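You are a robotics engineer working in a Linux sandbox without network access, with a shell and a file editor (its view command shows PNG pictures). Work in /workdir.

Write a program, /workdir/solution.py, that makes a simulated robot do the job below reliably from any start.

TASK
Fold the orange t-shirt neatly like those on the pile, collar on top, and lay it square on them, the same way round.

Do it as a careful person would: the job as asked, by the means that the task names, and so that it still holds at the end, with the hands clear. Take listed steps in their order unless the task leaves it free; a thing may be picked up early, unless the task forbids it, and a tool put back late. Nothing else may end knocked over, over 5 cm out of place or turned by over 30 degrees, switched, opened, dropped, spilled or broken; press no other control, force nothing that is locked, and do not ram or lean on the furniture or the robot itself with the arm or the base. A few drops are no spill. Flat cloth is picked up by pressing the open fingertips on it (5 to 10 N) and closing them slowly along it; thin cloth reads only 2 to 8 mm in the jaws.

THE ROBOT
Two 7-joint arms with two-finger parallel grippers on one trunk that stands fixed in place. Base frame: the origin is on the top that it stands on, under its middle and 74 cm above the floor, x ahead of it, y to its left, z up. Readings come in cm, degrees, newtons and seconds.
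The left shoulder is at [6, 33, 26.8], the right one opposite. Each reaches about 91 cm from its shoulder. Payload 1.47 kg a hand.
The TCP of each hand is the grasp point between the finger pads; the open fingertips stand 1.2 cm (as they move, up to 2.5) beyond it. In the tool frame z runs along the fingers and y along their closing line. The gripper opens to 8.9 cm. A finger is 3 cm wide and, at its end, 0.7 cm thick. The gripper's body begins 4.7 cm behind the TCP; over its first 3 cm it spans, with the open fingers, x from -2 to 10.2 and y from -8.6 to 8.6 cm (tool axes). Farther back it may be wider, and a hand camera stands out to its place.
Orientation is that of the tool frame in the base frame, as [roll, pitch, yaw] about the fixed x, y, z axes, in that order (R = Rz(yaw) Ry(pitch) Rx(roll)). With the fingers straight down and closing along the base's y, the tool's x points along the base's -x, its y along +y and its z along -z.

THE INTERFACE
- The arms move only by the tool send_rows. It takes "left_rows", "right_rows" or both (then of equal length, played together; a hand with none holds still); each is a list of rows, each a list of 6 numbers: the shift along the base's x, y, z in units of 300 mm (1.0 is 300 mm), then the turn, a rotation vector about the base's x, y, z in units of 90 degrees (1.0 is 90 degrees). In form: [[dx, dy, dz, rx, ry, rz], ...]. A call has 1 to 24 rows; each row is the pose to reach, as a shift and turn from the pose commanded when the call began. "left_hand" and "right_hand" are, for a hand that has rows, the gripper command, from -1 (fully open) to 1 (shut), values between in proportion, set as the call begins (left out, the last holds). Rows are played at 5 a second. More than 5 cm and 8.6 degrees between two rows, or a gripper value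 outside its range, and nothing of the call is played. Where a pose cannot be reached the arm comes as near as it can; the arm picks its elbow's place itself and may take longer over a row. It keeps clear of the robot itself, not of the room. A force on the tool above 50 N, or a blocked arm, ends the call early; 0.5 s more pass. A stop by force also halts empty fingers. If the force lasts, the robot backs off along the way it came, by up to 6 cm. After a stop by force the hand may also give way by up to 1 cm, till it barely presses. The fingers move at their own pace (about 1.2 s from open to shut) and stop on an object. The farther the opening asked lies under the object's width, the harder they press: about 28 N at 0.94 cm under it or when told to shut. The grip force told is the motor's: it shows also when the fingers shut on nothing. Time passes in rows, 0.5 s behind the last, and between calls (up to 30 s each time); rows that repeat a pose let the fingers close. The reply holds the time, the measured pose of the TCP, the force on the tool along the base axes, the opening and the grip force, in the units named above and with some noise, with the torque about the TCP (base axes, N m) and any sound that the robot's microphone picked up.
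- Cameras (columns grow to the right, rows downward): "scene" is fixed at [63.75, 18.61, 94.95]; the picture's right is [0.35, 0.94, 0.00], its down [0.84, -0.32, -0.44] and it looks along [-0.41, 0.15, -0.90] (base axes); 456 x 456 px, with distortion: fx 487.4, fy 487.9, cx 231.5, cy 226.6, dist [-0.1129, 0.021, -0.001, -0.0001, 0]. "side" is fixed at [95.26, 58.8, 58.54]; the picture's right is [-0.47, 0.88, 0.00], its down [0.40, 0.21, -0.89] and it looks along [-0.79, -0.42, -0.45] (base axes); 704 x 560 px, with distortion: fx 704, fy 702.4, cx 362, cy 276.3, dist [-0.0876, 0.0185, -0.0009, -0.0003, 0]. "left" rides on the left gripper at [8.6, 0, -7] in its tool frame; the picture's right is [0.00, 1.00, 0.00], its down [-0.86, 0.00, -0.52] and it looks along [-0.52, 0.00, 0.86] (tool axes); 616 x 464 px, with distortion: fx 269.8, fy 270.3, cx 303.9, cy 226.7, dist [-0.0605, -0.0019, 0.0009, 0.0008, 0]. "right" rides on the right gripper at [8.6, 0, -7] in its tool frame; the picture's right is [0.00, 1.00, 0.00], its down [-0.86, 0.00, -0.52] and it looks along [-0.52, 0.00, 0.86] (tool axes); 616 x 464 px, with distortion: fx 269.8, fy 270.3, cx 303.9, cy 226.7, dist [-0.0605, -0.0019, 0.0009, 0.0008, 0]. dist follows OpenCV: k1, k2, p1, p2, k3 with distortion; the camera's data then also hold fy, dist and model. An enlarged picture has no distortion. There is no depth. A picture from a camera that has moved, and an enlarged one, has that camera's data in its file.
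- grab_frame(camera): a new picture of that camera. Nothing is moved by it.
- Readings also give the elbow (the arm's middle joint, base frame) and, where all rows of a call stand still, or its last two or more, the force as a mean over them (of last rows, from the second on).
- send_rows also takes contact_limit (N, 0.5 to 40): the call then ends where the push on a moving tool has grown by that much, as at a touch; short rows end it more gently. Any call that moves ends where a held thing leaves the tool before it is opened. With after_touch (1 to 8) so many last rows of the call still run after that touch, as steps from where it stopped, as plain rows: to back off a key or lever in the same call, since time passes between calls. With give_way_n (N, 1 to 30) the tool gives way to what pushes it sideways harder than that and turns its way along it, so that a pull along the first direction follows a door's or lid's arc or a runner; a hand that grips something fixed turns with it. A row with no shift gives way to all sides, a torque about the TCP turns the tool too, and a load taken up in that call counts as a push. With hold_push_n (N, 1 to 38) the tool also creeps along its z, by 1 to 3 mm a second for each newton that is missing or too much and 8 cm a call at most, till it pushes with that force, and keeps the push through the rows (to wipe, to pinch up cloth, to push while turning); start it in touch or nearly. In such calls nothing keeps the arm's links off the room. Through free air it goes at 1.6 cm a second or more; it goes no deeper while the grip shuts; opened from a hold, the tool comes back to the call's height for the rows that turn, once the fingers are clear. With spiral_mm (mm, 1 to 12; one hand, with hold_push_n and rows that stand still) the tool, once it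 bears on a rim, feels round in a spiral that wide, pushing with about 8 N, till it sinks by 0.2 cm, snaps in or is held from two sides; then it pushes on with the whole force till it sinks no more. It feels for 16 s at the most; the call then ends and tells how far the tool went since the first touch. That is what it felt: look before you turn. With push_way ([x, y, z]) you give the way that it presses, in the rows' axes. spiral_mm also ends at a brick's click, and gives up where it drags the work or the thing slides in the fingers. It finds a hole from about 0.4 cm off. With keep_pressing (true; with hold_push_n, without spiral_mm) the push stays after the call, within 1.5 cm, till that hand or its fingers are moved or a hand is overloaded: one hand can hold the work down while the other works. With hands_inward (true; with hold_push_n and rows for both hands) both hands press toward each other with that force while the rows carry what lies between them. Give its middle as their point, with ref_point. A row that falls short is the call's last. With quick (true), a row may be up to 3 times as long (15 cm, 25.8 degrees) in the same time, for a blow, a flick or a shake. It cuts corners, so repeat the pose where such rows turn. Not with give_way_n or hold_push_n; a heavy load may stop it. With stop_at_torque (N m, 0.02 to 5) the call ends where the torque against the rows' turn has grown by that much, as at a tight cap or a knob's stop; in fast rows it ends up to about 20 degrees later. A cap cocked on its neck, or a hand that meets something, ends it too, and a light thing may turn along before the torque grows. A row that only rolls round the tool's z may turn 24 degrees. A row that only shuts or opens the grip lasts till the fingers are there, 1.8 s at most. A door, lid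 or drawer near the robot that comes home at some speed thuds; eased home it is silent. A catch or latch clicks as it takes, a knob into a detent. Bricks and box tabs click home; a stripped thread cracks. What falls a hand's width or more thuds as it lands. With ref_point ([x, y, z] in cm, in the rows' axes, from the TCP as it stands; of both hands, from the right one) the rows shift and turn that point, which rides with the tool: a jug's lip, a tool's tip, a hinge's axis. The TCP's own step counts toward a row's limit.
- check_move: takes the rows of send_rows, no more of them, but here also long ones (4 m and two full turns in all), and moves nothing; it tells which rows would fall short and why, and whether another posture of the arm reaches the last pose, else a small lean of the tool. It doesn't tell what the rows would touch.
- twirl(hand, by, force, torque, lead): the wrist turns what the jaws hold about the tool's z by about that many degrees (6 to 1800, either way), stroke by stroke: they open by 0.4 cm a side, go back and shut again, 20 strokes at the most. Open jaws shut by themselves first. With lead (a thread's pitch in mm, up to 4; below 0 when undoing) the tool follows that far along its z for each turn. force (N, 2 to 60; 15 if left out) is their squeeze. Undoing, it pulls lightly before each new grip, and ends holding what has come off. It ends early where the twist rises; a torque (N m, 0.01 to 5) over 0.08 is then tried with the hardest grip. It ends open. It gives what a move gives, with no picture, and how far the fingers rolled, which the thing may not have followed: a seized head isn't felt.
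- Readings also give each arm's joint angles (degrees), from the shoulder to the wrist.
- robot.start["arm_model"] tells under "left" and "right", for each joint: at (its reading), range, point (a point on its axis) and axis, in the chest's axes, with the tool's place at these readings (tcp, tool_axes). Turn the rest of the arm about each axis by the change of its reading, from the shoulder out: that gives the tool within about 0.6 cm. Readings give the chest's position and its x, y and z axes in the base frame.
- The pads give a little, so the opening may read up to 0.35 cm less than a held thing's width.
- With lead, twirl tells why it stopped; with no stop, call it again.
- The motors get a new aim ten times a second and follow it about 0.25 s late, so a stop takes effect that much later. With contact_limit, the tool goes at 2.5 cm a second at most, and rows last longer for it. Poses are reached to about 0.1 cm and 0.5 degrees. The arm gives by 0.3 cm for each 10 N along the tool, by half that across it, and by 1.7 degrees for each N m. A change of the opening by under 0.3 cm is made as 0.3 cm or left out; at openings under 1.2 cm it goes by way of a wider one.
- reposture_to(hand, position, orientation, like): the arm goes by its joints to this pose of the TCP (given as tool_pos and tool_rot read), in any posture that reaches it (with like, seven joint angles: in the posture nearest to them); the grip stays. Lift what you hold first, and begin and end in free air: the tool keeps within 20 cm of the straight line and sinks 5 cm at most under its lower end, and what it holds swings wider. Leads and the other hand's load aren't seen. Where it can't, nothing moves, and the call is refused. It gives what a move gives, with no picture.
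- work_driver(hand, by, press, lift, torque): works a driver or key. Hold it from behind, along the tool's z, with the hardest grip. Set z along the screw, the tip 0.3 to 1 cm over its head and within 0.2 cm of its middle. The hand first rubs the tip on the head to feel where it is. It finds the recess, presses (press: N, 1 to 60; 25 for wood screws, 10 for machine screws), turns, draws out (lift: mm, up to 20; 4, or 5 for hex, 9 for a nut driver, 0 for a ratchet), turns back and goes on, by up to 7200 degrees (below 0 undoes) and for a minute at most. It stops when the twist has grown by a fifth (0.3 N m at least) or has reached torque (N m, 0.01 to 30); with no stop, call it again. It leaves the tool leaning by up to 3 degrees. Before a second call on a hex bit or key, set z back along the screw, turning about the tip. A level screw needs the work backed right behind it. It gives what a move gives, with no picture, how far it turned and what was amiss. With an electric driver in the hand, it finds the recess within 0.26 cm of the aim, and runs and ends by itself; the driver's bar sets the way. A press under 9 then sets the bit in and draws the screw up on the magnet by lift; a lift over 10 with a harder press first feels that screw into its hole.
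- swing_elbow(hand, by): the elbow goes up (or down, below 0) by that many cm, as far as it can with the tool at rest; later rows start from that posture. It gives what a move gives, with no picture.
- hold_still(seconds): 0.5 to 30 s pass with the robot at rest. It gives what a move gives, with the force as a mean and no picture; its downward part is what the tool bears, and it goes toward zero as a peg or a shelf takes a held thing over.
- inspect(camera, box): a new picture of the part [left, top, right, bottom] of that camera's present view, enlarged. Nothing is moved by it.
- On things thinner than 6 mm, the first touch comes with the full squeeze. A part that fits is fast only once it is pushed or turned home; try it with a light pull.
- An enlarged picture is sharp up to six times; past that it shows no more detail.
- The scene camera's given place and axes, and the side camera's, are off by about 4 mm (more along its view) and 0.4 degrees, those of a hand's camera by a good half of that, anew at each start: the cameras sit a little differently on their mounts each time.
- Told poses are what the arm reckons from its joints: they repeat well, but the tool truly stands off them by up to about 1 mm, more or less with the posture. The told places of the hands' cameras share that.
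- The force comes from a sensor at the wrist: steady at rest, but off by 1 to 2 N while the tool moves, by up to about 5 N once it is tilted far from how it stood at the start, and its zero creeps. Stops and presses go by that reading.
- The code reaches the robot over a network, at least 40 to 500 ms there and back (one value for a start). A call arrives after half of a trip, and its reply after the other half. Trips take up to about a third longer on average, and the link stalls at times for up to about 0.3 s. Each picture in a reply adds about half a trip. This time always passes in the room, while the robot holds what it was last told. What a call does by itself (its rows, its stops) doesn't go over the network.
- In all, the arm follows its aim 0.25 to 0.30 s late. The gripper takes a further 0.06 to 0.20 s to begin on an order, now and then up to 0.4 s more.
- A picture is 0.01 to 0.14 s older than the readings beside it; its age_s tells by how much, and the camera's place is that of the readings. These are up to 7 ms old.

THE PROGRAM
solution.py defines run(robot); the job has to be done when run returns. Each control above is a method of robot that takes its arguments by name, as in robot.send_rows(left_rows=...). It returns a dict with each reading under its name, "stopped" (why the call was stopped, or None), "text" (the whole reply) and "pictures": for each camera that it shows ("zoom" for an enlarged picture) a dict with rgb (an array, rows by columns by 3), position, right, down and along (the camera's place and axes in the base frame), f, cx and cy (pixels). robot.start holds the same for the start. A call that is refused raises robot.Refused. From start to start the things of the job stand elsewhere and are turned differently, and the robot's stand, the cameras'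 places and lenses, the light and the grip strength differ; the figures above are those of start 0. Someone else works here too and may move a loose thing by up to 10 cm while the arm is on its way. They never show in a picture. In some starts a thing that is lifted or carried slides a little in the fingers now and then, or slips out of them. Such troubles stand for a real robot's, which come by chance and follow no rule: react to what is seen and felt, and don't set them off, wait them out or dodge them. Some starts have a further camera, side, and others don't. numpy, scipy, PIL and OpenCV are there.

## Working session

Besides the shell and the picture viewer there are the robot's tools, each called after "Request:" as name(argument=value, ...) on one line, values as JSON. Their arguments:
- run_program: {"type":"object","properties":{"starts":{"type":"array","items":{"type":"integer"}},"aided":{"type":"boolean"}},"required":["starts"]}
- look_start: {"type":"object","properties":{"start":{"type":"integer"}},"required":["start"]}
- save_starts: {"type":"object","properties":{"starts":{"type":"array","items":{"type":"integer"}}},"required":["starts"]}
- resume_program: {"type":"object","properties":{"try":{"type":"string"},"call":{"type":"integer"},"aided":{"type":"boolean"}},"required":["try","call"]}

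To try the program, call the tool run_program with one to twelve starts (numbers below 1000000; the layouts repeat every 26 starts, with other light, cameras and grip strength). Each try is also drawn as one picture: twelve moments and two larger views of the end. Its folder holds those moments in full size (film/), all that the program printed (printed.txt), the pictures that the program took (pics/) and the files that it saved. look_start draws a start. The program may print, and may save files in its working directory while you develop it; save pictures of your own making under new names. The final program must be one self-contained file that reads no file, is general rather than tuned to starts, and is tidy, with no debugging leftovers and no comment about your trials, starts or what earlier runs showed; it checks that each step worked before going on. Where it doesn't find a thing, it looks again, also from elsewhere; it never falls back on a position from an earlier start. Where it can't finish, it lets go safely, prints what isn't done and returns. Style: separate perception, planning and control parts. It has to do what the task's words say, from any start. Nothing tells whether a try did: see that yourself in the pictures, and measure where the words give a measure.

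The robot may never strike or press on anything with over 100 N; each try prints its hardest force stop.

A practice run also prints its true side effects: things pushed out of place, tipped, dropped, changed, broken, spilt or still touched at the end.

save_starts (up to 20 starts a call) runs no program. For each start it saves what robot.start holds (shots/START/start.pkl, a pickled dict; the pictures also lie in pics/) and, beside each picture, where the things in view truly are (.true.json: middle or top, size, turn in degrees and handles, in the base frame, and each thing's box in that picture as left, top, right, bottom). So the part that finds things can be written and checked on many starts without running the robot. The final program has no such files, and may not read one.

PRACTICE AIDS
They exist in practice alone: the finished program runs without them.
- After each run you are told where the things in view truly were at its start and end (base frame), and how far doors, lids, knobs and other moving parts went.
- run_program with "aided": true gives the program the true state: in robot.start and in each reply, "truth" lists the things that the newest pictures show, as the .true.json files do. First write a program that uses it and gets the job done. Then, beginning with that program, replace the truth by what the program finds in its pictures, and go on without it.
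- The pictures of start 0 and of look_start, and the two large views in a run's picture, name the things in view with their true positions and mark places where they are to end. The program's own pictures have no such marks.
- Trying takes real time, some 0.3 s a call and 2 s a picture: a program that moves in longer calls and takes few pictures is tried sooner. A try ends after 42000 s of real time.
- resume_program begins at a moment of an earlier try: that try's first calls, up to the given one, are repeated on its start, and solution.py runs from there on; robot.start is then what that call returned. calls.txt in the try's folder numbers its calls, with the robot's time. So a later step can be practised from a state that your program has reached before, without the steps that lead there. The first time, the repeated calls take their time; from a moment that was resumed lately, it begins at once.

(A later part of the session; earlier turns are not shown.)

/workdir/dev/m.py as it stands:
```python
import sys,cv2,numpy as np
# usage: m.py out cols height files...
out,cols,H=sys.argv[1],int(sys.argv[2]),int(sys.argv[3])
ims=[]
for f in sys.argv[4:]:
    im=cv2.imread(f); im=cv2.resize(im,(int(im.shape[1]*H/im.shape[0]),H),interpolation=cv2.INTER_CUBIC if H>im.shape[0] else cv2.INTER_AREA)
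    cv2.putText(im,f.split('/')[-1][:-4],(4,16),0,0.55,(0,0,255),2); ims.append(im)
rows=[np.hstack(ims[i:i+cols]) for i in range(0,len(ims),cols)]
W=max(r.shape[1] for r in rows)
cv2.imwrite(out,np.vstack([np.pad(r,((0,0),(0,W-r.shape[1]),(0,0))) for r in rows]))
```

```bash
cd /workdir && cat src/b_perception.py
```

```text
# ---------------------------------------------------------------------------------------------- perception

MAP_CORNER, MAP_SIZE, MAP_CELL = vec(-36, -20), vec(84, 135), 0.25
PILE_HEIGHT, PILE_EDGE_HEIGHT = 3.9, 3.0


@dataclass(frozen=True)
class Pile:
    """The pile's top shirt. Its yaw is the azimuth from the collar to the folded end."""
    centre: np.ndarray
    yaw: float
    width: float
    length: float

    def point(self, along, across):
        return self.centre + heading(self.yaw) * along + heading(self.yaw + 90) * across

    def local(self, points):
        offsets = np.asarray(points)[..., :2] - self.centre
        return offsets @ heading(self.yaw), offsets @ heading(self.yaw + 90)

    def surface(self, point):
        """Height of whatever cloth would lie on at this point."""
        along, across = self.local(point)
        inside = min(self.length / 2 - abs(along), self.width / 2 - abs(across))
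        return PILE_HEIGHT * float(np.clip((inside + 2) / 2, 0, 1))


@dataclass(frozen=True)
class Grip:
    """A place to pinch, and the azimuth of the ridge that the fingers are to raise there."""
    point: np.ndarray
    ridge: float


@dataclass(frozen=True)
class Line:
    point: np.ndarray
    direction: np.ndarray
    scatter: float

    @staticmethod
    def through(points):
        """Robust fit, directed from the first point to the last."""
        fit = cv2.fitLine(points.astype(np.float32), cv2.DIST_HUBER, 0.3, 0.01, 0.01).ravel().astype(float)
        direction = fit[:2] * (1 if fit[:2] @ (points[-1] - points[0]) >= 0 else -1)
        return Line(fit[2:], direction, float(np.std((points - fit[2:]) @ left_of(direction))))

    def nearest(self, point):
        return self.point + self.direction * ((point - self.point) @ self.direction)


def project(picture, points):
    """Pixel positions of points; those out of view fall outside the picture."""
    rays = points @ BENCH_AXES.T - np.asarray(picture["position"])
    depth = np.maximum(rays @ np.asarray(picture["along"]), 1e-3)
    x, y = rays @ np.asarray(picture["right"]) / depth, rays @ np.asarray(picture["down"]) / depth
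    radius2 = x * x + y * y
    k1, k2, p1, p2, k3 = picture["dist"]
    gain = 1 + radius2 * (k1 + radius2 * (k2 + radius2 * k3))
    column = picture["f"] * (x * gain + 2 * p1 * x * y + p2 * (radius2 + 2 * x * x)) + picture["cx"]
    row = picture["fy"] * (y * gain + 2 * p2 * x * y + p1 * (radius2 + 2 * y * y)) + picture["cy"]
    return [np.where(radius2 < 3, value, -99).astype(np.float32) for value in (column, row)]


class TopView:
    """A picture mapped onto a level plane, its cells sorted by colour."""

    def __init__(self, picture, z):
        axes = [np.arange(0, size, MAP_CELL) + corner for size, corner in zip(MAP_SIZE, MAP_CORNER)]
        self.u, self.v = np.meshgrid(*axes, indexing="ij")
        column, row = project(picture, np.stack([self.u, self.v, np.full_like(self.u, z)], -1))
        rows, columns = picture["rgb"].shape[:2]
        self.seen = (column > 1) & (column < columns - 2) & (row > 1) & (row < rows - 2)
        smooth = cv2.GaussianBlur(picture["rgb"].astype(np.float32), (0, 0), 0.8)
        red, green, blue = cv2.split(cv2.remap(smooth, column, row, cv2.INTER_LINEAR) + 1)
        self.warmth, self.light = np.log(red / blue), green
        bright = np.percentile(smooth[..., 1], 90)
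        self.orange = self.seen & (self.warmth > 0.75) & (red > 1.25 * green) & (red > 0.15 * bright)
        self.blue = self.seen & (self.warmth < -0.1) & (blue > 0.15 * bright)
        self.bare = self.seen & ~self.orange & ~self.blue & (green > 0.35 * bright)

    def shirt(self):
        return Outline.of(self.orange, self.bare | self.blue, "orange shirt")

    def pile(self):
        return Outline.of(self.blue, self.bare, "pile")


@dataclass(frozen=True)
class Outline:
    """A counter-clockwise contour with a point every MAP_CELL; `real` marks where nothing hides the edge."""
    points: np.ndarray
    real: np.ndarray

    @staticmethod
    def of(mask, background, name):
        square = np.ones((3, 3), np.uint8)
        mask = cv2.dilate(cv2.erode(mask.astype(np.uint8), square), square, iterations=2)
        contours = cv2.findContours(mask, cv2.RETR_EXTERNAL, cv2.CHAIN_APPROX_NONE)[0]
        largest = max(contours, key=cv2.contourArea, default=None)
        if largest is None or cv2.contourArea(largest) * MAP_CELL ** 2 < 60:
            raise Trouble(f"the {name} is not in view")
        cells = largest[:, 0, ::-1].astype(np.float32)
        if cv2.contourArea(cells, oriented=True) < 0:
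            cells = cells[::-1]
        cells = np.mean([np.roll(cells, shift, 0) for shift in (-1, 0, 1)], 0)
        arc = np.r_[0, np.cumsum(np.linalg.norm(np.diff(cells, axis=0), axis=1))]
        cells = np.stack([np.interp(np.arange(0, arc[-1]), arc, cells[:, k]) for k in (0, 1)], 1)
        beside_background = cv2.dilate(background.astype(np.uint8), np.ones((7, 7), np.uint8))
        return Outline(cells * MAP_CELL + MAP_CORNER, beside_background[tuple(np.round(cells).astype(int).T)] > 0)

    def area(self):
        return cv2.contourArea(self.points.astype(np.float32))

    def extreme(self, direction, among=True):
        """Index of the point that lies farthest that way."""
        return int(np.argmax(np.where(self.real & among, self.points @ direction, -np.inf)))

    def edge(self, index, start, stop):
        """Line through the stretch from `start` to `stop` cm past the index (before it, if negative)."""
        steps = np.linspace(start, stop, int(abs(stop - start) / MAP_CELL)) / MAP_CELL
        indices = (index + np.round(steps).astype(int)) % len(self.points)
        if self.real[indices].mean() < 0.7:
            raise Trouble("an edge of the shirt is hidden")
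        return Line.through(self.points[indices[self.real[indices]]])

    def box_yaw(self, near):
        """Azimuth of that side of the tightest box which runs nearest to `near`."""
        angle = cv2.minAreaRect(self.points.astype(np.float32))[2]
        return near + (angle - near + 45) % 90 - 45


def glimpse(mask_name, picture):
    """The middle of whatever shows of the "shirt" or the "pile"."""
    points = getattr(TopView(picture, PILE_EDGE_HEIGHT), mask_name)().points
    return (points.min(0) + points.max(0)) / 2


def find_pile(picture):
    """The pile, from a picture that shows all of it."""
    outline = TopView(picture, PILE_EDGE_HEIGHT).pile()
    (u, v), sizes, angle = cv2.minAreaRect(outline.points.astype(np.float32))
    pile = Pile(vec(u, v), angle + (0 if sizes[0] > sizes[1] else 90), min(sizes), max(sizes))
    if outline.real.mean() < 0.85 or outline.area() < 0.85 * pile.width * pile.length or pile.width < 20:
        raise Trouble("the pile is not wholly in view")
    along, across = pile.local(outline.points)
    corners = np.abs(across) > pile.width / 2 - 3
    collar_ahead = along[corners].max() < -along[corners].min()
    return fit_pile(outline, replace(pile, yaw=wrap(pile.yaw + 180 * collar_ahead)), resize=True)


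def track_pile(picture, pile):
    """The pile's present place, from a picture in which it may be partly hidden."""
    outline = TopView(picture, PILE_EDGE_HEIGHT).pile()
    guess = replace(pile, yaw=outline.box_yaw(pile.yaw))
    along, across = guess.local(outline.points)
    return fit_pile(outline, replace(guess, centre=guess.point(along.max() - pile.length / 2,
                                                               across.min() + pile.width / 2)))


def fit_pile(outline, pile, resize=False):
    """Refine the pile by its two long sides and its folded end."""
    points = outline.points[outline.real]
    for band in (2.5, 1.5, 1.0):
        along, across = pile.local(points)
        sides = [(np.abs(across - sign * pile.width / 2) < band) & (np.abs(along) < pile.length / 2 - 4)
                 for sign in (-1, 1)]
        end = (np.abs(along - pile.length / 2) < band) & (np.abs(across) < pile.width / 2 - 2)
        sides = {sign: side for sign, side in zip((-1, 1), sides) if side.sum() * MAP_CELL > 10}
        if end.sum() * MAP_CELL < 8 or len(sides) < 1 + resize:
            raise Trouble("too little of the pile's edges shows")
        slopes = [np.polyfit(along[side], across[side], 1)[0] for side in sides.values()]
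        slopes += [-np.polyfit(across[end], along[end], 1)[0]]
        weights = [side.sum() ** 2 for side in sides.values()] + [2 * end.sum() ** 2]
        pile = replace(pile, yaw=pile.yaw + np.degrees(np.average(slopes, weights=weights)))
        along, across = pile.local(points)
        if resize:
            pile = replace(pile, width=np.median(across[sides[1]]) - np.median(across[sides[-1]]),
                           length=np.median(along[end]) - along.min())
        sideways = np.mean([np.median(across[side]) - sign * pile.width / 2 for sign, side in sides.items()])
        pile = replace(pile, centre=pile.point(np.median(along[end]) - pile.length / 2, sideways))
    return pile


def find_loose_sleeve(picture):
    """The heap's middle, and a grip on the sleeve that stands out from its longest chord."""
    outline = TopView(picture, 1.5).shirt()
    if outline.real.mean() < 0.9:
        raise Trouble("the heap is not wholly in view")
    points = outline.points
    distances = np.linalg.norm(points[:, None] - points[None], axis=2)
    first, second = points[list(np.unravel_index(distances.argmax(), distances.shape))]
    heights = (points - first) @ left_of(unit(second - first))
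    outward = azimuth(second - first) + (90 if heights.max() > -heights.min() else -90)
    corner = outline.extreme(heading(outward - 15))
    top = outline.edge(corner, -1.5, -9)
    point = top.nearest(points[corner]) + 3.4 * top.direction - 0.2 * left_of(top.direction)
    return points.mean(0), Grip(point, azimuth(-top.direction) + 5)


def find_trailing_sleeve(picture):
    """A grip on the top edge of the sleeve that stays on the bench while the other one is held up."""
    outline = TopView(picture, 0.5).shirt()
    corner = outline.extreme(heading(-135))
    cuff, top = outline.edge(corner, 1.5, 11), outline.edge(corner, -1.5, -8)
    angle = wrap(azimuth(top.direction) - azimuth(cuff.direction))
    if not 55 < angle < 130 or max(cuff.scatter, top.scatter) > 0.7:
        raise Trouble("no cuff lies at the shirt's near end")
    point = top.nearest(outline.points[corner]) + 5.3 * top.direction - 0.9 * left_of(top.direction)
    return Grip(point, azimuth(top.direction) - 8)


def find_hem(picture, inset):
    """A grip on the hem, `inset` from its corner nearest the bench's front edge."""
    outline = TopView(picture, 0.5).shirt()
    corner = outline.extreme(heading(-30))
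    hem = outline.edge(corner, 2, 18)
    if abs(wrap(azimuth(hem.direction) - 105)) > 35 or hem.scatter > 0.8:
        raise Trouble("the hem does not lie straight")
    point = hem.nearest(outline.points[corner]) + inset * hem.direction + 2.3 * left_of(hem.direction)
    return Grip(point, azimuth(hem.direction) - 90)


def find_shoulder(picture, outset):
    """A grip on the shoulder seam, `outset` from the collar's corner; its ridge points to the hem."""
    outline = TopView(picture, 0.5).shirt()
    corner = outline.extreme(heading(-110), among=outline.points[:, 0] < 22)
    seam = outline.edge(corner, 2, 12)
    if abs(azimuth(seam.direction)) > 35 or seam.scatter > 0.6:
        raise Trouble("the shoulder does not lie straight")
    point = seam.nearest(outline.points[corner]) + outset * seam.direction + 2.1 * left_of(seam.direction)
    return Grip(point, azimuth(seam.direction) + 77)


@dataclass(frozen=True)
class Strip:
    """The shirt with both sides tucked under, measured along it from the collar."""
    yaw: float
    collar: float
    length: float
    along: np.ndarray
    across: np.ndarray

    def edges(self, distance):
        """The points of its back edge and its front edge at that distance from the collar."""
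        near = self.across[np.abs(self.along - distance) < 3]
        if near.size == 0 or np.ptp(near) < 15:
            raise Trouble("an edge of the strip is hidden")
        sides = near[near > (near.min() + near.max()) / 2], near[near < (near.min() + near.max()) / 2]
        return [heading(self.yaw) * (self.collar + distance) + heading(self.yaw + 90) * np.median(side)
                for side in sides]

    def width(self, distance):
        back, front = self.edges(distance)
        return float(np.linalg.norm(back - front))


def find_strip(picture):
    outline = TopView(picture, 1.0).shirt()
    yaw = outline.box_yaw(90)
    points = outline.points[outline.real]
    along, across = points @ heading(yaw), points @ heading(yaw + 90)
    middle = (np.abs(along - along.min() - 28) < 18)
    slopes = [np.polyfit(along[side], across[side], 1)[0]
              for side in (middle & (across > across.mean()), middle & (across < across.mean())) if side.sum() > 40]
    if len(slopes) < 2:
        raise Trouble("the strip is not wholly in view")
    yaw += np.degrees(np.mean(slopes))
    along, across = points @ heading(yaw), points @ heading(yaw + 90)
    collar = np.mean([along[side].min() for side in (across > across.mean(), across < across.mean())])
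    return Strip(yaw, collar, along.max() - collar, along - collar, across)


def overhangs(picture, pile):
    """How far the folded shirt reaches past the pile's collar end, folded end, near side and far side."""
    outline = TopView(picture, PILE_HEIGHT + 1.5).shirt()
    if outline.real.mean() < 0.85:
        raise Trouble("the folded shirt is not wholly in view")
    along, across = pile.local(outline.points)
    return vec(-along.min(), along.max(), -across.min(), across.max()) - np.repeat([pile.length, pile.width], 2) / 2
```

```bash
cd /workdir && for s in 5 9; do echo == $s; ls runs/010_start$s; cat runs/010_start$s/log.txt | cut -c1-330 | tail -32; done
```

```text
== 5
calls.txt
film
film.png
log.txt
pics
printed.txt
solution.py
t=22.3 take_sleeves/grip/pinch/press | r [9.1,43.4,2.5] L0 off0.3 F[0.3,-1.0,5.5] w5.03 el26 
t=25.2 take_sleeves/grip/pinch | r [9.2,43.3,5.1] L0 off0.1 F[-0.1,0.4,0.0] w0.27 el26 
t=31.7 spread_hem | l [-9.7,72.0,27.2] L0 off0.1 F[0.1,-0.6,-0.4] w0.36 el-18 | r [5.7,14.0,27.2] L15 off0.1 F[-0.1,0.7,-0.5] w0.27 el21 
t=33.0 spread_hem | l [-11.5,71.5,14.1] L0 off0.1 F[-0.2,-0.4,-0.1] w0.36 el-18 | r [4.0,13.5,14.0] L17 off0.1 F[-0.2,0.2,-0.1] w0.27 el22 
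t=36.3 spread_hem/release | l [17.9,38.0,30.8] L17 off0.1 F[0.1,-0.9,-0.4] w6.04 el-25 
   look left  own [[28.6,34.5,0.2],[15.8,78.3,5.2],[-14.7,76.2,0.1],[3.7,11.2,11.6]] neck [-8.3,42.7,1.5] top 12.8 top [11.1,68.4] 13 low [9.5,68.4] 11
   > find_hem Grip [25.4, 43.9] 16
t=38.2 spread_hem/grip/pinch/press | l [25.5,43.9,2.5] L0 off0.3 F[-0.3,-0.3,4.8] w5.03 el-7 
t=44.9 spread_hem/grip/pinch | l [25.4,43.9,5.3] L0 off0.0 F[-0.2,0.2,-0.3] w0.44 el-9 
t=51.4 spread_shoulder | l [17.7,68.0,22.3] L0 off0.0 F[-0.1,-0.1,-0.5] w0.44 el-13 | r [17.7,15.0,19.3] L8 off0.1 F[-0.2,0.6,-0.2] w0.27 el19 
t=53.5 spread_shoulder | l [34.9,68.0,7.0] L0 off0.1 F[-0.3,-0.4,-0.2] w0.44 el-1 | r [34.9,15.0,4.0] L0 off0.1 F[-0.6,0.5,0.2] w0.27 el29 
t=56.2 spread_shoulder/release | r [18.0,15.9,28.8] L17 off0.0 F[-0.4,0.9,-0.3] w5.0 el16 
   look right  own [[28.8,68.0,4.1],[0.5,73.2,4.1],[2.3,40.6,0.4],[35.9,13.4,1.0]] neck [7.4,15.6,0.5] top 8.8 top [11.1,68.4] 14 low [9.5,68.4] 11
   > find_shoulder Grip [16.3, 14.8] 82
t=58.2 spread_shoulder/grip/pinch/press | r [16.2,14.9,2.5] L0 off0.2 F[0.4,-3.2,10.6] w5.03 el18 
t=59.1 spread_shoulder/grip/pinch/press | r [16.2,14.9,2.5] L0 off0.1 F[0.1,-0.5,5.0] w5.0 el18 
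t=65.9 spread_shoulder/grip/pinch | r [16.3,14.8,5.5] L0 off0.0 F[0.7,0.8,0.2] w0.48 el20 
t=72.5 tuck_sides | l [4.6,70.5,33.8] L0 off0.1 F[-0.1,-0.4,-0.7] w0.44 el-16 | r [4.5,9.5,31.0] L28 off0.0 F[0.2,0.8,-0.5] w0.48 el16 
t=75.6 tuck_sides | l [32.1,70.5,6.1] L0 off0.2 F[-0.3,-0.1,0.9] w0.44 el-2 | r [33.0,9.5,3.2] L0 off0.1 F[-0.2,0.1,0.9] w0.48 el21 
t=79.5 tuck_sides/release | l [20.0,47.8,40.9] L17 off0.1 F[0.2,0.1,-0.4] w4.44 el-18 | r [20.0,20.9,38.7] L17 off0.1 F[-0.1,0.4,-0.2] w4.49 el12 
   look left  own [[24.2,72.0,4.1],[13.6,72.8,4.1],[24.3,20.9,0.1],[13.2,18.0,1.4]] neck [21.4,6.9,0.2] top 5.9 top [10.7,68.3] 14 low [9.5,68.4] 11
   look right  own [[24.2,72.0,4.1],[13.6,72.8,4.1],[24.3,20.9,0.1],[13.2,18.0,1.4]] neck [21.4,6.9,0.2] top 5.9 top [10.7,68.3] 14 low [9.5,68.4] 11
   > find_strip Strip yaw 91.3 collar 5.3 len 46.1 [[[5.8, 13.4], [33.7, 14.0]], [[5.8, 25.4], [32.6, 26.0]], [[5.4, 41.4], [32.2, 42.0]]][28.0, 26.8, 26.8]
t=83.2 take_strip/pinch/press | l [8.8,43.6,2.3] L0 off0.2 F[-1.5,0.4,5.5] w7.07 el-15 | r [28.8,44.1,2.2] L0 off0.1 F[-0.2,-0.8,3.6] w7.0 el38 
t=84.1 take_strip/pinch/press | l [8.8,43.6,2.3] L0 off0.2 F[-1.3,0.2,5.5] w7.07 el-15 | r [28.7,44.1,2.1] L0 off0.2 F[0.0,-1.1,5.1] w7.04 el38 
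t=86.3 take_strip/pinch | l [8.8,43.6,5.1] L0 off0.1 F[0.3,0.1,-0.5] w0.65 el-16 | r [28.7,44.0,4.8] L0 off0.2 F[-0.9,0.2,0.1] w0.48 el38 
t=89.6 take_strip | r [28.7,43.9,8.9] L0 off0.1 F[-0.3,0.3,0.1] w7.04 el38 
t=90.9 take_strip/pinch/press | r [28.7,44.1,2.7] L0 off0.2 F[-0.4,1.5,4.5] w5.08 el38 
t=91.8 take_strip/pinch/press | r [28.7,44.1,2.6] L1 off0.3 F[-0.3,-0.7,5.7] w5.08 el38 
t=96.1 take_strip/pinch | r [28.7,44.0,5.4] L0 off0.1 F[0.1,-0.1,-0.2] w0.53 el38 
t=99.6 lay_on_pile | l [9.4,30.6,22.6] L5 off0.0 F[7.4,-0.1,0.7] w0.59 el-32 | r [28.1,28.7,22.1] L4 off0.0 F[-6.6,-0.0,0.3] w0.48 el27 stopped in row 14 (left hand): the force on the tool passed its limit at 78 N (the readings are from after the stop) (hand on the other arm); the comm
real 2689
== 9
calls.txt
film
film.png
log.txt
pics
printed.txt
solution.py
t=18.6 take_sleeves | l [24.7,60.1,52.0] L16 off0.1 F[-0.1,-0.4,-1.2] w0.49 el-11 | r [12.7,26.9,32.8] L16 off0.1 F[-0.4,-0.0,-0.2] w8.87 el24 
   look right  own [[19.9,48.7,0.1],[17.7,52.9,2.6],[27.8,62.2,50.0],[7.9,38.7,0.5]] neck [25.0,65.6,15.3] top 52.5
   > find_trailing_sleeve Grip [9.1, 41.1] 76
t=20.5 take_sleeves/grip/pinch/press | r [9.1,41.1,2.5] L0 off0.3 F[0.9,-0.9,2.7] w5.0 el26 
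t=21.4 take_sleeves/grip/pinch/press | r [9.1,41.1,2.5] L0 off0.4 F[0.6,-1.4,5.0] w5.04 el26 
t=24.4 take_sleeves/grip/pinch | r [9.1,41.1,5.2] L0 off0.1 F[0.5,0.1,0.3] w0.32 el26 
t=29.9 spread_hem | l [-9.9,71.9,27.3] L0 off0.1 F[0.1,-0.1,-0.2] w0.43 el-19 | r [5.7,13.9,27.2] L15 off0.1 F[0.1,0.7,-0.3] w0.32 el22 
t=31.2 spread_hem | l [-11.6,71.5,14.0] L0 off0.1 F[0.0,-0.6,-0.4] w0.43 el-18 | r [4.0,13.4,14.1] L17 off0.1 F[0.7,0.6,0.2] w0.32 el23 
t=34.6 spread_hem/release | l [17.9,38.0,30.8] L17 off0.1 F[-0.1,-0.1,-0.3] w5.96 el-27 
   look left  own [[28.9,34.7,0.2],[17.0,78.1,5.2],[-14.5,75.9,0.1],[4.0,11.5,12.6]] neck [-9.1,42.6,0.6] top 13.5 top [14.6,69.2] 14 low [13.0,69.2] 11
   > find_hem Grip [25.0, 43.2] 17
t=36.3 spread_hem/grip/pinch/press | l [25.1,43.2,2.6] L0 off0.3 F[-0.5,0.2,4.4] w4.97 el-7 
t=40.1 spread_hem/grip/pinch | l [25.0,43.3,5.3] L0 off0.0 F[0.0,-0.1,0.0] w0.4 el-8 
t=46.5 spread_shoulder | l [17.6,68.0,22.3] L0 off0.1 F[-0.1,-0.3,-0.5] w0.4 el-12 | r [17.7,15.0,19.3] L8 off0.0 F[0.4,0.3,-0.1] w0.32 el20 
t=49.1 spread_shoulder | l [35.0,68.0,7.2] L0 off0.2 F[-0.3,-0.3,-0.1] w0.4 el-0 | r [34.9,15.0,4.0] L0 off0.1 F[-0.0,0.4,0.3] w0.32 el29 
t=51.8 spread_shoulder/release | r [18.1,15.8,28.8] L17 off0.1 F[0.4,-0.1,0.4] w5.0 el17 
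   look right  own [[28.6,68.5,4.1],[3.0,74.6,4.1],[3.5,44.4,0.1],[35.7,13.4,1.8]] neck [2.6,19.2,1.1] top 9.4 top [14.6,69.2] 14 low [13.0,69.2] 11
   > find_shoulder Grip [15.9, 15.8] 79
t=53.9 spread_shoulder/grip/pinch/press | r [15.8,15.8,2.5] L0 off0.2 F[1.4,-1.8,10.1] w5.08 el31 
t=57.7 spread_shoulder/grip/pinch | r [15.8,15.7,5.4] L0 off0.1 F[-0.1,0.1,0.3] w0.36 el27 
t=64.4 tuck_sides | l [4.5,70.5,33.7] L0 off0.0 F[-0.1,-0.4,-0.6] w0.4 el-16 | r [4.5,9.5,31.0] L28 off0.0 F[0.4,0.8,-0.2] w0.36 el18 
t=67.4 tuck_sides | l [32.1,70.8,6.8] L0 off0.9 F[-4.8,-0.6,9.8] w0.4 el-1 | r [33.0,9.5,3.3] L0 off0.1 F[-1.1,0.1,2.5] w0.36 el23 
t=72.0 tuck_sides/release | l [20.0,47.8,40.8] L17 off0.0 F[-0.2,-0.1,-0.3] w4.48 el-19 | r [20.0,20.8,38.8] L17 off0.0 F[0.7,-0.1,0.5] w4.48 el14 
   look left  own [[24.5,72.5,4.5],[12.7,74.2,4.1],[26.2,23.1,0.1],[13.7,18.1,0.5]] neck [20.5,7.6,0.2] top 6.2 top [14.6,69.2] 14 low [13.0,69.2] 11
   look right  own [[24.5,72.5,4.5],[12.7,74.2,4.1],[26.2,23.1,0.1],[13.7,18.1,0.5]] neck [20.5,7.6,0.2] top 6.2 top [14.6,69.2] 14 low [13.0,69.2] 11
   > find_strip Strip yaw 91.5 collar 5.2 len 46.1 [[[6.6, 13.4], [33.8, 14.1]], [[6.1, 25.4], [32.7, 26.1]], [[5.9, 41.4], [32.2, 42.1]]][27.2, 26.6, 26.3]
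t=74.8 take_strip/pinch/press | l [8.3,43.0,2.5] L0 off0.2 F[-3.0,-0.0,6.6] w5.99 el-15 | r [29.7,43.6,2.5] L0 off0.2 F[0.0,-1.3,4.0] w5.99 el37 
t=75.7 take_strip/pinch/press | l [8.3,43.0,2.5] L0 off0.3 F[-2.5,0.3,6.1] w5.99 el-15 | r [29.7,43.6,2.5] L0 off0.3 F[0.9,-1.6,5.7] w5.99 el37 
t=76.6 take_strip/pinch/press | l [8.3,43.1,2.5] L0 off0.3 F[-4.5,-0.6,9.5] w6.08 el-15 | r [29.7,43.6,2.5] L0 off0.4 F[1.1,-2.3,7.2] w6.05 el37 
t=81.0 take_strip/pinch | l [8.4,43.0,5.2] L0 off0.1 F[-0.3,-0.1,-0.2] w0.52 el-17 | r [29.7,43.5,5.1] L0 off0.0 F[0.5,0.2,0.0] w0.59 el36 
t=84.5 lay_on_pile | l [9.2,29.6,23.6] L8 off0.0 F[6.8,0.1,-0.8] w0.49 el-33 | r [28.7,27.2,23.4] L6 off0.0 F[-6.0,-1.1,-0.7] w0.59 el25 stopped in row 15 (left hand): the force on the tool passed its limit at 83 N (the readings are from after the stop) (hand on the other arm); the comm
real 2386
```

```bash
cd /workdir && for s in 13 17; do echo == $s; cat runs/010_start$s/log.txt | cut -c1-300 | tail -32; ls runs/010_start$s/pics | grep png | tr '\n' ' '; done; ls runs/010_start3/pics | grep png | tr '\n' ' '
```

```text
== 13
variant 13 {'hem': 9.5, 'shoulder': 7.7, 'reversal': 31.0, 'inside': 3.5, 'fold': 2.4, 'pinches': [{'opening': 6.0, 'newtons': 8.0, 'follow': 0.3}, {'opening': 8.9, 'newtons': 7.0, 'hold': True}, {'opening': 5.0, 'newtons': 8.0}], 'over': 0.0}
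t=2.1 fetch_pile/survey | l [1.8,59.9,44.5] L12 off0.0 F[0.0,0.0,-0.3] w8.89 el-21 | r [28.4,16.1,33.4] L0 off0.1 F[0.5,0.2,-0.3] w8.89 el25 
t=3.6 fetch_pile/survey | l [4.9,59.2,48.8] L17 off0.1 F[-0.0,0.4,-0.4] w8.89 el-21 | r [29.9,10.0,36.0] L0 off0.1 F[-0.1,0.3,-0.4] w8.89 el22 
   look left  own [[8.1,51.2,0.1],[-3.4,49.5,1.8],[13.1,53.7,0.1],[2.4,27.7,0.1]] neck [-12.8,48.4,1.3] top 8.3
   > find_pile Pile [1.9, 77.3] 13.9 27.6x35.3
   > plan_fetch -10 3
t=9.9 fetch_pile/push_pile | l [-2.0,84.2,17.0] L0 off0.2 F[0.1,0.2,0.0] w8.89 el-12 
t=12.5 fetch_pile/survey | l [5.0,59.1,48.7] L17 off0.1 F[0.1,0.2,-0.1] w8.89 el-23 | r [30.0,10.0,36.0] L0 off0.0 F[-0.3,0.1,-0.7] w8.89 el22 
   look left  own [[8.2,50.5,0.2],[-2.4,47.7,2.2],[13.6,52.8,0.1],[2.4,27.7,0.1]] neck [-12.7,48.4,1.4] top 8.3
   > track_pile Pile [5.4, 67.7] 18.9 27.6x35.3
   > find_loose_sleeve [1.4, 42.2] Grip [12.8, 49.6] 54
t=15.1 take_sleeves/grip/pinch/press | l [13.0,49.7,2.6] L0 off0.3 F[-1.2,0.1,7.9] w6.08 el-12 
t=18.3 take_sleeves/grip/pinch | l [12.9,49.6,5.3] L0 off0.1 F[0.1,0.2,0.1] w0.39 el-13 
t=21.6 take_sleeves | l [16.4,65.2,52.0] L12 off0.0 F[0.2,0.1,-1.1] w0.39 el-13 | r [4.4,32.1,32.8] L17 off0.0 F[0.1,0.0,-0.5] w8.89 el26 
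   look right  own [[8.3,53.8,0.5],[10.7,51.0,4.0],[19.2,67.2,48.0],[0.1,40.2,0.1]] neck [14.8,69.1,14.0] top 51.7
   > find_trailing_sleeve Grip [0.9, 42.9] 82
t=23.8 take_sleeves/grip/pinch/press | r [0.8,43.0,2.5] L0 off0.2 F[0.1,-1.4,3.0] w4.99 el22 
t=24.8 take_sleeves/grip/pinch/press | r [0.8,43.0,2.5] L0 off0.3 F[0.1,-0.6,4.1] w5.03 el22 
t=28.0 take_sleeves/grip/pinch | r [0.9,43.0,5.2] L0 off0.0 F[-0.3,1.0,0.0] w0.23 el22 
t=33.6 spread_hem | l [-9.2,72.1,31.7] L0 off0.1 F[0.1,-0.8,-0.4] w0.39 el-19 | r [6.3,14.1,31.6] L14 off0.1 F[-0.4,0.6,-0.3] w0.23 el21 
t=35.2 spread_hem | l [-11.5,71.5,14.0] L0 off0.0 F[-0.1,-0.3,-0.3] w0.39 el-18 | r [4.0,13.4,13.9] L17 off0.1 F[-0.1,0.9,-0.9] w0.23 el22 
t=38.6 spread_hem/release | l [17.8,38.0,30.7] L17 off0.1 F[0.4,0.1,0.0] w6.01 el-27 
   look left  own [[28.5,34.2,0.2],[15.8,77.4,5.4],[-12.2,75.4,4.0],[3.7,10.7,11.6]] neck [-5.6,42.6,0.2] top 13.7 top [5.1,67.5] 19 low [3.6,67.8] 17
   > find_hem Grip [25.1, 42.8] 17
t=40.6 spread_hem/grip/pinch/press | l [25.3,42.9,2.5] L0 off0.3 F[-2.1,-1.1,7.9] w4.99 el-7 
t=44.6 spread_hem/grip/pinch | l [25.1,42.8,5.2] L0 off0.1 F[-0.6,-0.0,0.0] w0.35 el-8 
t=51.0 spread_shoulder | l [17.6,68.0,22.4] L0 off0.1 F[-0.3,-0.3,-0.3] w0.31 el-12 | r [17.6,15.1,19.3] L8 off0.1 F[-0.1,0.5,-0.4] w0.23 el19 
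t=53.8 spread_shoulder | l [34.9,68.1,7.1] L0 off0.1 F[-0.4,-0.1,-0.1] w0.31 el0 | r [35.0,15.0,4.0] L0 off0.1 F[-0.6,0.6,-0.3] w0.23 el29 
t=57.4 spread_shoulder/release | r [18.2,16.0,28.7] L17 off0.1 F[-0.1,0.5,-0.6] w5.03 el16 
   look right  own [[32.0,69.2,0.2],[3.2,71.9,4.1],[0.8,39.7,0.4],[36.9,13.7,1.1]] neck [4.0,15.4,0.6] top 9.7 top [5.1,67.5] 19 low [3.6,67.8] 17
   > find_shoulder FAILED the shoulder does not lie straight
real 1528
000_left.png 000_right.png 000_scene.png 000_side.png 003_left.png 007_left.png 013_right.png 022_left.png 032_right.png == 17
variant 17 {'hem': 9.5, 'shoulder': 7.7, 'reversal': 31.0, 'inside': 3.5, 'fold': 2.4, 'pinches': [{'opening': 8.9, 'newtons': 7.0, 'hold': True}, {'opening': 5.0, 'newtons': 8.0}, {'opening': 7.0, 'newtons': 7.0, 'follow': 0.6}], 'over': 0.0}
t=2.3 fetch_pile/survey | l [3.1,59.0,42.7] L12 off0.0 F[0.1,-0.4,-0.3] w8.89 el-21 | r [29.1,18.3,33.6] L0 off0.1 F[0.6,0.2,0.6] w8.89 el27 
t=3.5 fetch_pile/survey | l [4.9,59.1,48.8] L17 off0.1 F[-0.1,-0.1,0.0] w8.89 el-22 | r [30.0,9.8,35.9] L0 off0.2 F[0.1,-0.7,0.4] w8.89 el24 
   look left  own [[20.6,44.9,0.1],[9.5,48.2,1.8],[26.2,45.1,0.1],[5.5,26.0,0.1]] neck [0.5,51.3,1.3] top 8.3
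   > find_pile Pile [1.9, 81.2] -12.4 27.6x35.1
   > plan_fetch -17 24
t=9.4 fetch_pile/push_pile | l [-9.0,80.3,9.7] L0 off0.1 F[0.1,-0.5,-0.2] w8.89 el-12 
t=10.2 fetch_pile/push_pile | l [-9.0,80.3,17.1] L0 off0.1 F[0.1,-0.4,0.2] w8.89 el-14 
t=11.8 fetch_pile/survey | l [4.8,59.1,48.7] L17 off0.1 F[0.4,-0.5,-0.5] w8.89 el-24 | r [30.0,10.0,36.0] L0 off0.0 F[0.1,0.1,0.0] w8.89 el24 
   look left  own [[20.6,44.9,0.1],[10.0,47.1,2.0],[26.2,45.1,0.1],[5.5,26.0,0.1]] neck [2.8,49.0,3.0] top 8.2
   > track_pile Pile [2.7, 65.0] 14.4 27.6x35.1
   > find_loose_sleeve [11.9, 39.7] Grip [4.7, 50.4] -151
t=14.2 take_sleeves/grip/pinch/press | l [4.7,52.2,29.7] L3 off0.1 F[0.3,-0.3,0.1] w6.0 el-22 
t=17.6 take_sleeves/grip/pinch/press | l [4.6,50.8,5.2] L1 off0.8 F[-6.7,3.3,15.7] w6.35 el-17 
t=18.5 take_sleeves/grip/pinch/press | l [4.7,50.7,5.3] L1 off0.6 F[-3.9,1.9,11.8] w6.27 el-17 
t=19.3 take_sleeves/grip/pinch/press | l [4.7,50.6,5.4] L0 off0.4 F[-1.7,1.3,8.6] w6.19 el-17 
t=22.3 take_sleeves/grip/pinch | l [4.6,50.4,8.1] L0 off0.1 F[0.1,-0.7,-0.3] w0.3 el-20 
t=25.3 take_sleeves | l [26.0,62.6,52.0] L20 off0.0 F[0.1,-0.6,-1.3] w0.3 el-10 | r [14.9,29.6,32.8] L17 off0.1 F[0.1,0.4,0.1] w8.89 el25 
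   look right  own [[20.4,45.2,0.2],[28.9,55.1,0.2],[28.1,67.4,25.5],[18.2,61.5,8.4]] neck [28.1,69.7,40.5] top 51.3
   > find_trailing_sleeve FAILED no cuff lies at the shirt's near end
real 446
000_left.png 000_right.png 000_scene.png 000_side.png 003_left.png 008_left.png 017_right.png 000_left.png 000_right.png 000_scene.png 000_side.png 003_left.png 007_left.png 013_right.png 023_left.png 033_right.png 042_left.png 043_right.png 053_side.png 054_scene.png 058_side.png 059_scene.png 060_left.png 064_side.png 065_scene.png 066_left.png 070_left.png 
```

```bash
cd /workdir && P=runs/010_start3/pics; python3 dev/m.py out/a.png 3 560 $P/043_right.png $P/053_side.png $P/058_side.png $P/060_left.png $P/066_left.png $P/070_left.png; sed -n '/tuck_sides/,$p' runs/010_start3/log.txt | cut -c1-300
```

```text
t=72.6 tuck_sides | l [4.4,70.6,33.8] L0 off0.1 F[-0.3,-0.3,-0.4] w0.37 el-16 | r [4.5,9.6,31.0] L28 off0.1 F[-0.3,-0.0,-0.8] w0.37 el19 
t=76.1 tuck_sides | l [32.0,70.5,6.0] L0 off0.0 F[-0.6,-0.1,0.4] w0.37 el-0 | r [33.0,9.6,3.3] L1 off0.1 F[-2.1,0.8,3.7] w0.37 el24 
t=80.6 tuck_sides/release | l [20.1,47.8,40.8] L17 off0.1 F[-0.4,-0.8,0.0] w4.48 el-19 | r [20.1,20.8,38.7] L17 off0.1 F[0.2,0.1,-0.4] w4.44 el15 
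   look left  own [[27.2,72.3,4.1],[13.6,73.9,4.1],[25.9,22.2,0.1],[14.1,17.6,0.6]] neck [20.6,7.1,0.2] top 6.1 top [11.0,66.8] 12 low [9.4,66.5] 9
   look right  own [[27.2,72.3,4.1],[13.6,73.9,4.1],[25.9,22.2,0.1],[14.1,17.6,0.6]] neck [20.6,7.1,0.2] top 6.1 top [11.0,66.8] 12 low [9.4,66.5] 9
   > find_strip Strip yaw 91.2 collar 5.1 len 46.1 [[[6.5, 13.2], [34.2, 13.8]], [[6.3, 25.2], [33.5, 25.8]], [[6.2, 41.2], [33.2, 41.8]]][27.7, 27.2, 27.0]
t=84.5 take_strip/pinch/press | l [8.7,42.6,1.7] L0 off0.2 F[-3.4,-0.3,8.1] w8.92 el-14 | r [30.9,43.0,1.5] L0 off0.1 F[-0.3,1.0,3.0] w8.88 el36 
t=85.6 take_strip/pinch/press | l [8.7,42.6,1.6] L0 off0.2 F[-4.2,-0.1,8.8] w8.92 el-14 | r [30.9,43.0,1.5] L0 off0.2 F[-0.2,-0.5,4.7] w8.88 el36 
t=89.7 take_strip/pinch | l [8.9,42.7,3.0] L1 off1.5 F[-0.2,0.8,7.2] w0.7 el-15 | r [30.9,43.2,2.8] L1 off1.5 F[0.4,1.6,5.3] w0.52 el36 
t=91.6 take_strip/pinch | l [8.7,42.5,5.7] L0 off0.3 F[-0.5,0.4,0.5] w0.67 el-18 | r [30.8,42.9,5.4] L0 off0.3 F[0.1,-0.4,0.1] w0.52 el36 
t=97.3 lay_on_pile | l [9.8,23.9,41.7] L1 off0.5 F[23.5,3.5,-0.7] w0.67 el-26 | r [29.6,23.9,41.5] L2 off1.8 F[-23.8,-3.4,-1.1] w0.48 el25 
t=98.5 lay_on_pile | l [9.8,23.9,41.7] L1 off0.5 F[23.5,3.5,-0.5] w0.67 el-26 | r [29.6,23.9,41.5] L2 off1.8 F[-24.0,-3.2,-1.2] w0.48 el25 
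t=106.1 lay_on_pile | l [-4.8,72.1,41.6] L1 off0.3 F[-0.5,0.1,-0.5] w0.67 el-17 | r [2.5,52.2,41.5] L38 off0.3 F[-0.4,0.5,-1.3] w0.44 el25 
t=108.0 lay_on_pile | l [-8.1,73.3,41.6] L1 off0.3 F[-0.5,-0.4,-0.4] w0.67 el-18 | r [-3.5,52.2,41.5] L44 off0.3 F[0.4,0.2,-1.0] w0.44 el23 
   look left  own [[-8.0,50.0,14.8],[-8.6,75.6,9.5],[-5.9,65.6,14.3],[-4.2,60.9,13.2]] neck [-7.5,66.8,4.6] top 43.5 top [11.0,66.8] 12 low [9.4,66.5] 9
   > track_pile Pile [11.2, 67.1] 12.1 27.1x34.8
t=114.4 lay_on_pile | l [24.3,80.7,7.9] L1 off0.3 F[-1.3,-0.6,2.1] w0.67 el-0 | r [29.0,59.7,7.7] L24 off0.3 F[0.1,-0.1,-0.1] w0.44 el33 
t=119.2 lay_on_pile/release | l [9.0,65.5,36.7] L18 off0.3 F[-0.4,-0.1,-0.2] w4.48 el-20 | r [30.0,9.9,35.9] L1 off0.2 F[0.0,-0.1,0.2] w4.44 el17 
   look left  own [[6.6,49.9,1.2],[-2.5,79.7,3.6],[2.8,69.1,5.1],[3.6,63.1,5.4]] neck [-6.8,68.4,4.1] top 9.7 top [11.0,66.8] 12 low [9.4,66.5] 9
   > overhangs [1.2, 1.1, 3.1, 5.5]
   > plan_return 8.5 -19.5
t=128.4 return_pile/push_pile | l [-1.2,58.9,17.1] L17 off0.3 F[-0.8,-0.5,0.1] w8.88 el-18 
t=130.3 return_pile | l [8.6,74.1,36.8] L17 off0.3 F[-0.6,-0.6,-0.5] w8.88 el-16 
   look left  own [[1.0,62.1,0.9],[2.7,92.1,3.6],[4.0,80.3,5.1],[2.6,74.5,5.4]] neck [-5.2,83.0,4.1] top 9.7 top [10.9,75.4] -8 low [9.3,76.3] -10
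   > overhangs [0.7, 1.4, 1.5, 5.5]
real 3454
```

View /workdir/out/a.png

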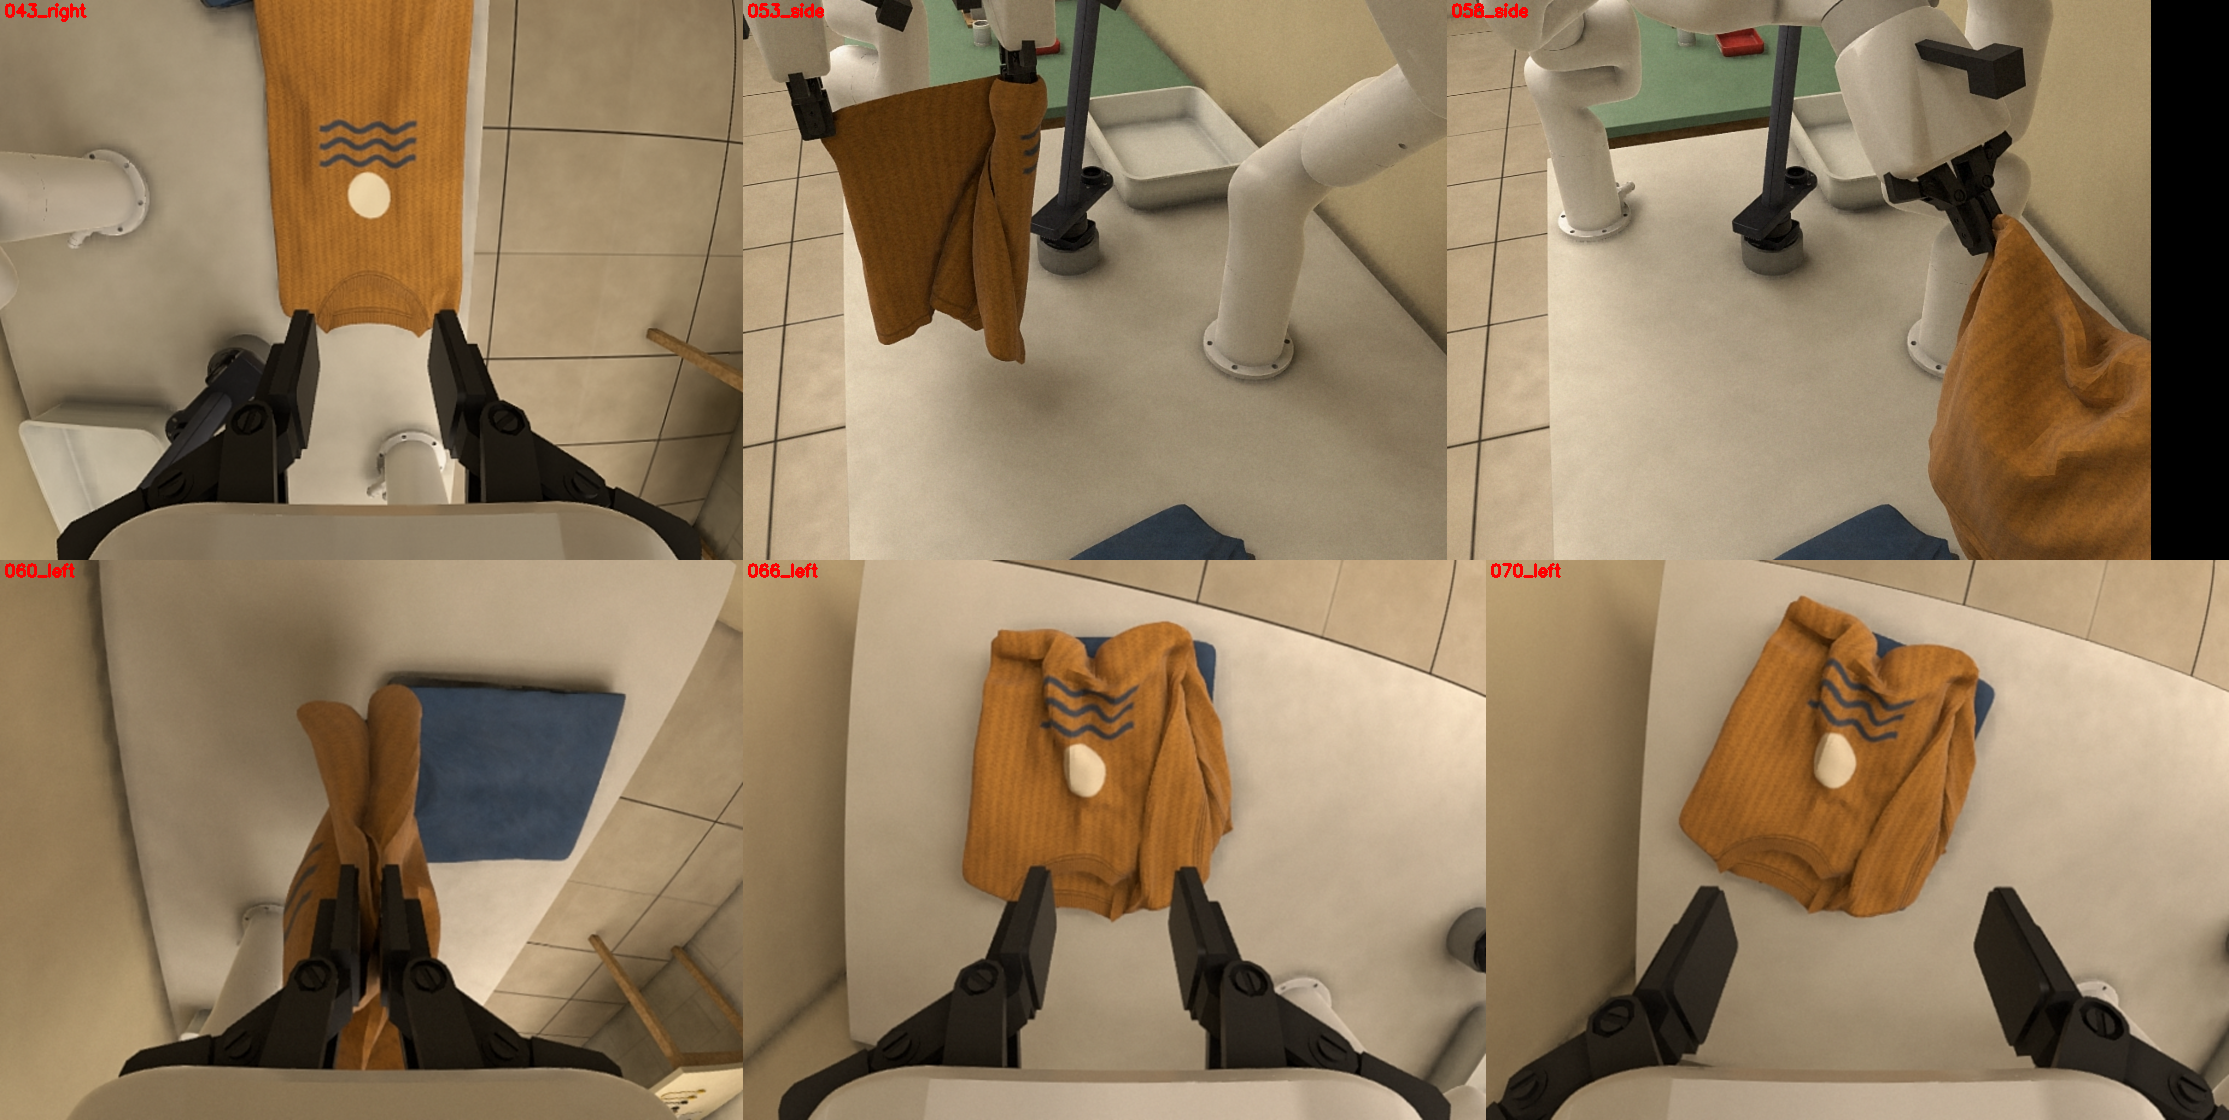

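```bash
cd /workdir && python3 dev/geo.py -15,42,0,62,9 3 runs/010_start13/pics/032_right.png runs/010_start3/pics/033_right.png $(ls runs/010_start5/pics/*_right.png | sed -n 3p) $(ls runs/010_start9/pics/*_right.png | sed -n 3p) && cp out/a.png out/b.png; python3 dev/geo.py -20,40,15,95,7 4 runs/010_start17/pics/003_left.png runs/010_start17/pics/008_left.png $(ls runs/010_start0/pics/*_left.png | sed -n 2,3p) runs/010_start13/pics/003_left.png runs/010_start13/pics/007_left.png runs/010_start3/pics/003_left.png runs/010_start3/pics/007_left.png
```

```text
(no output)
```

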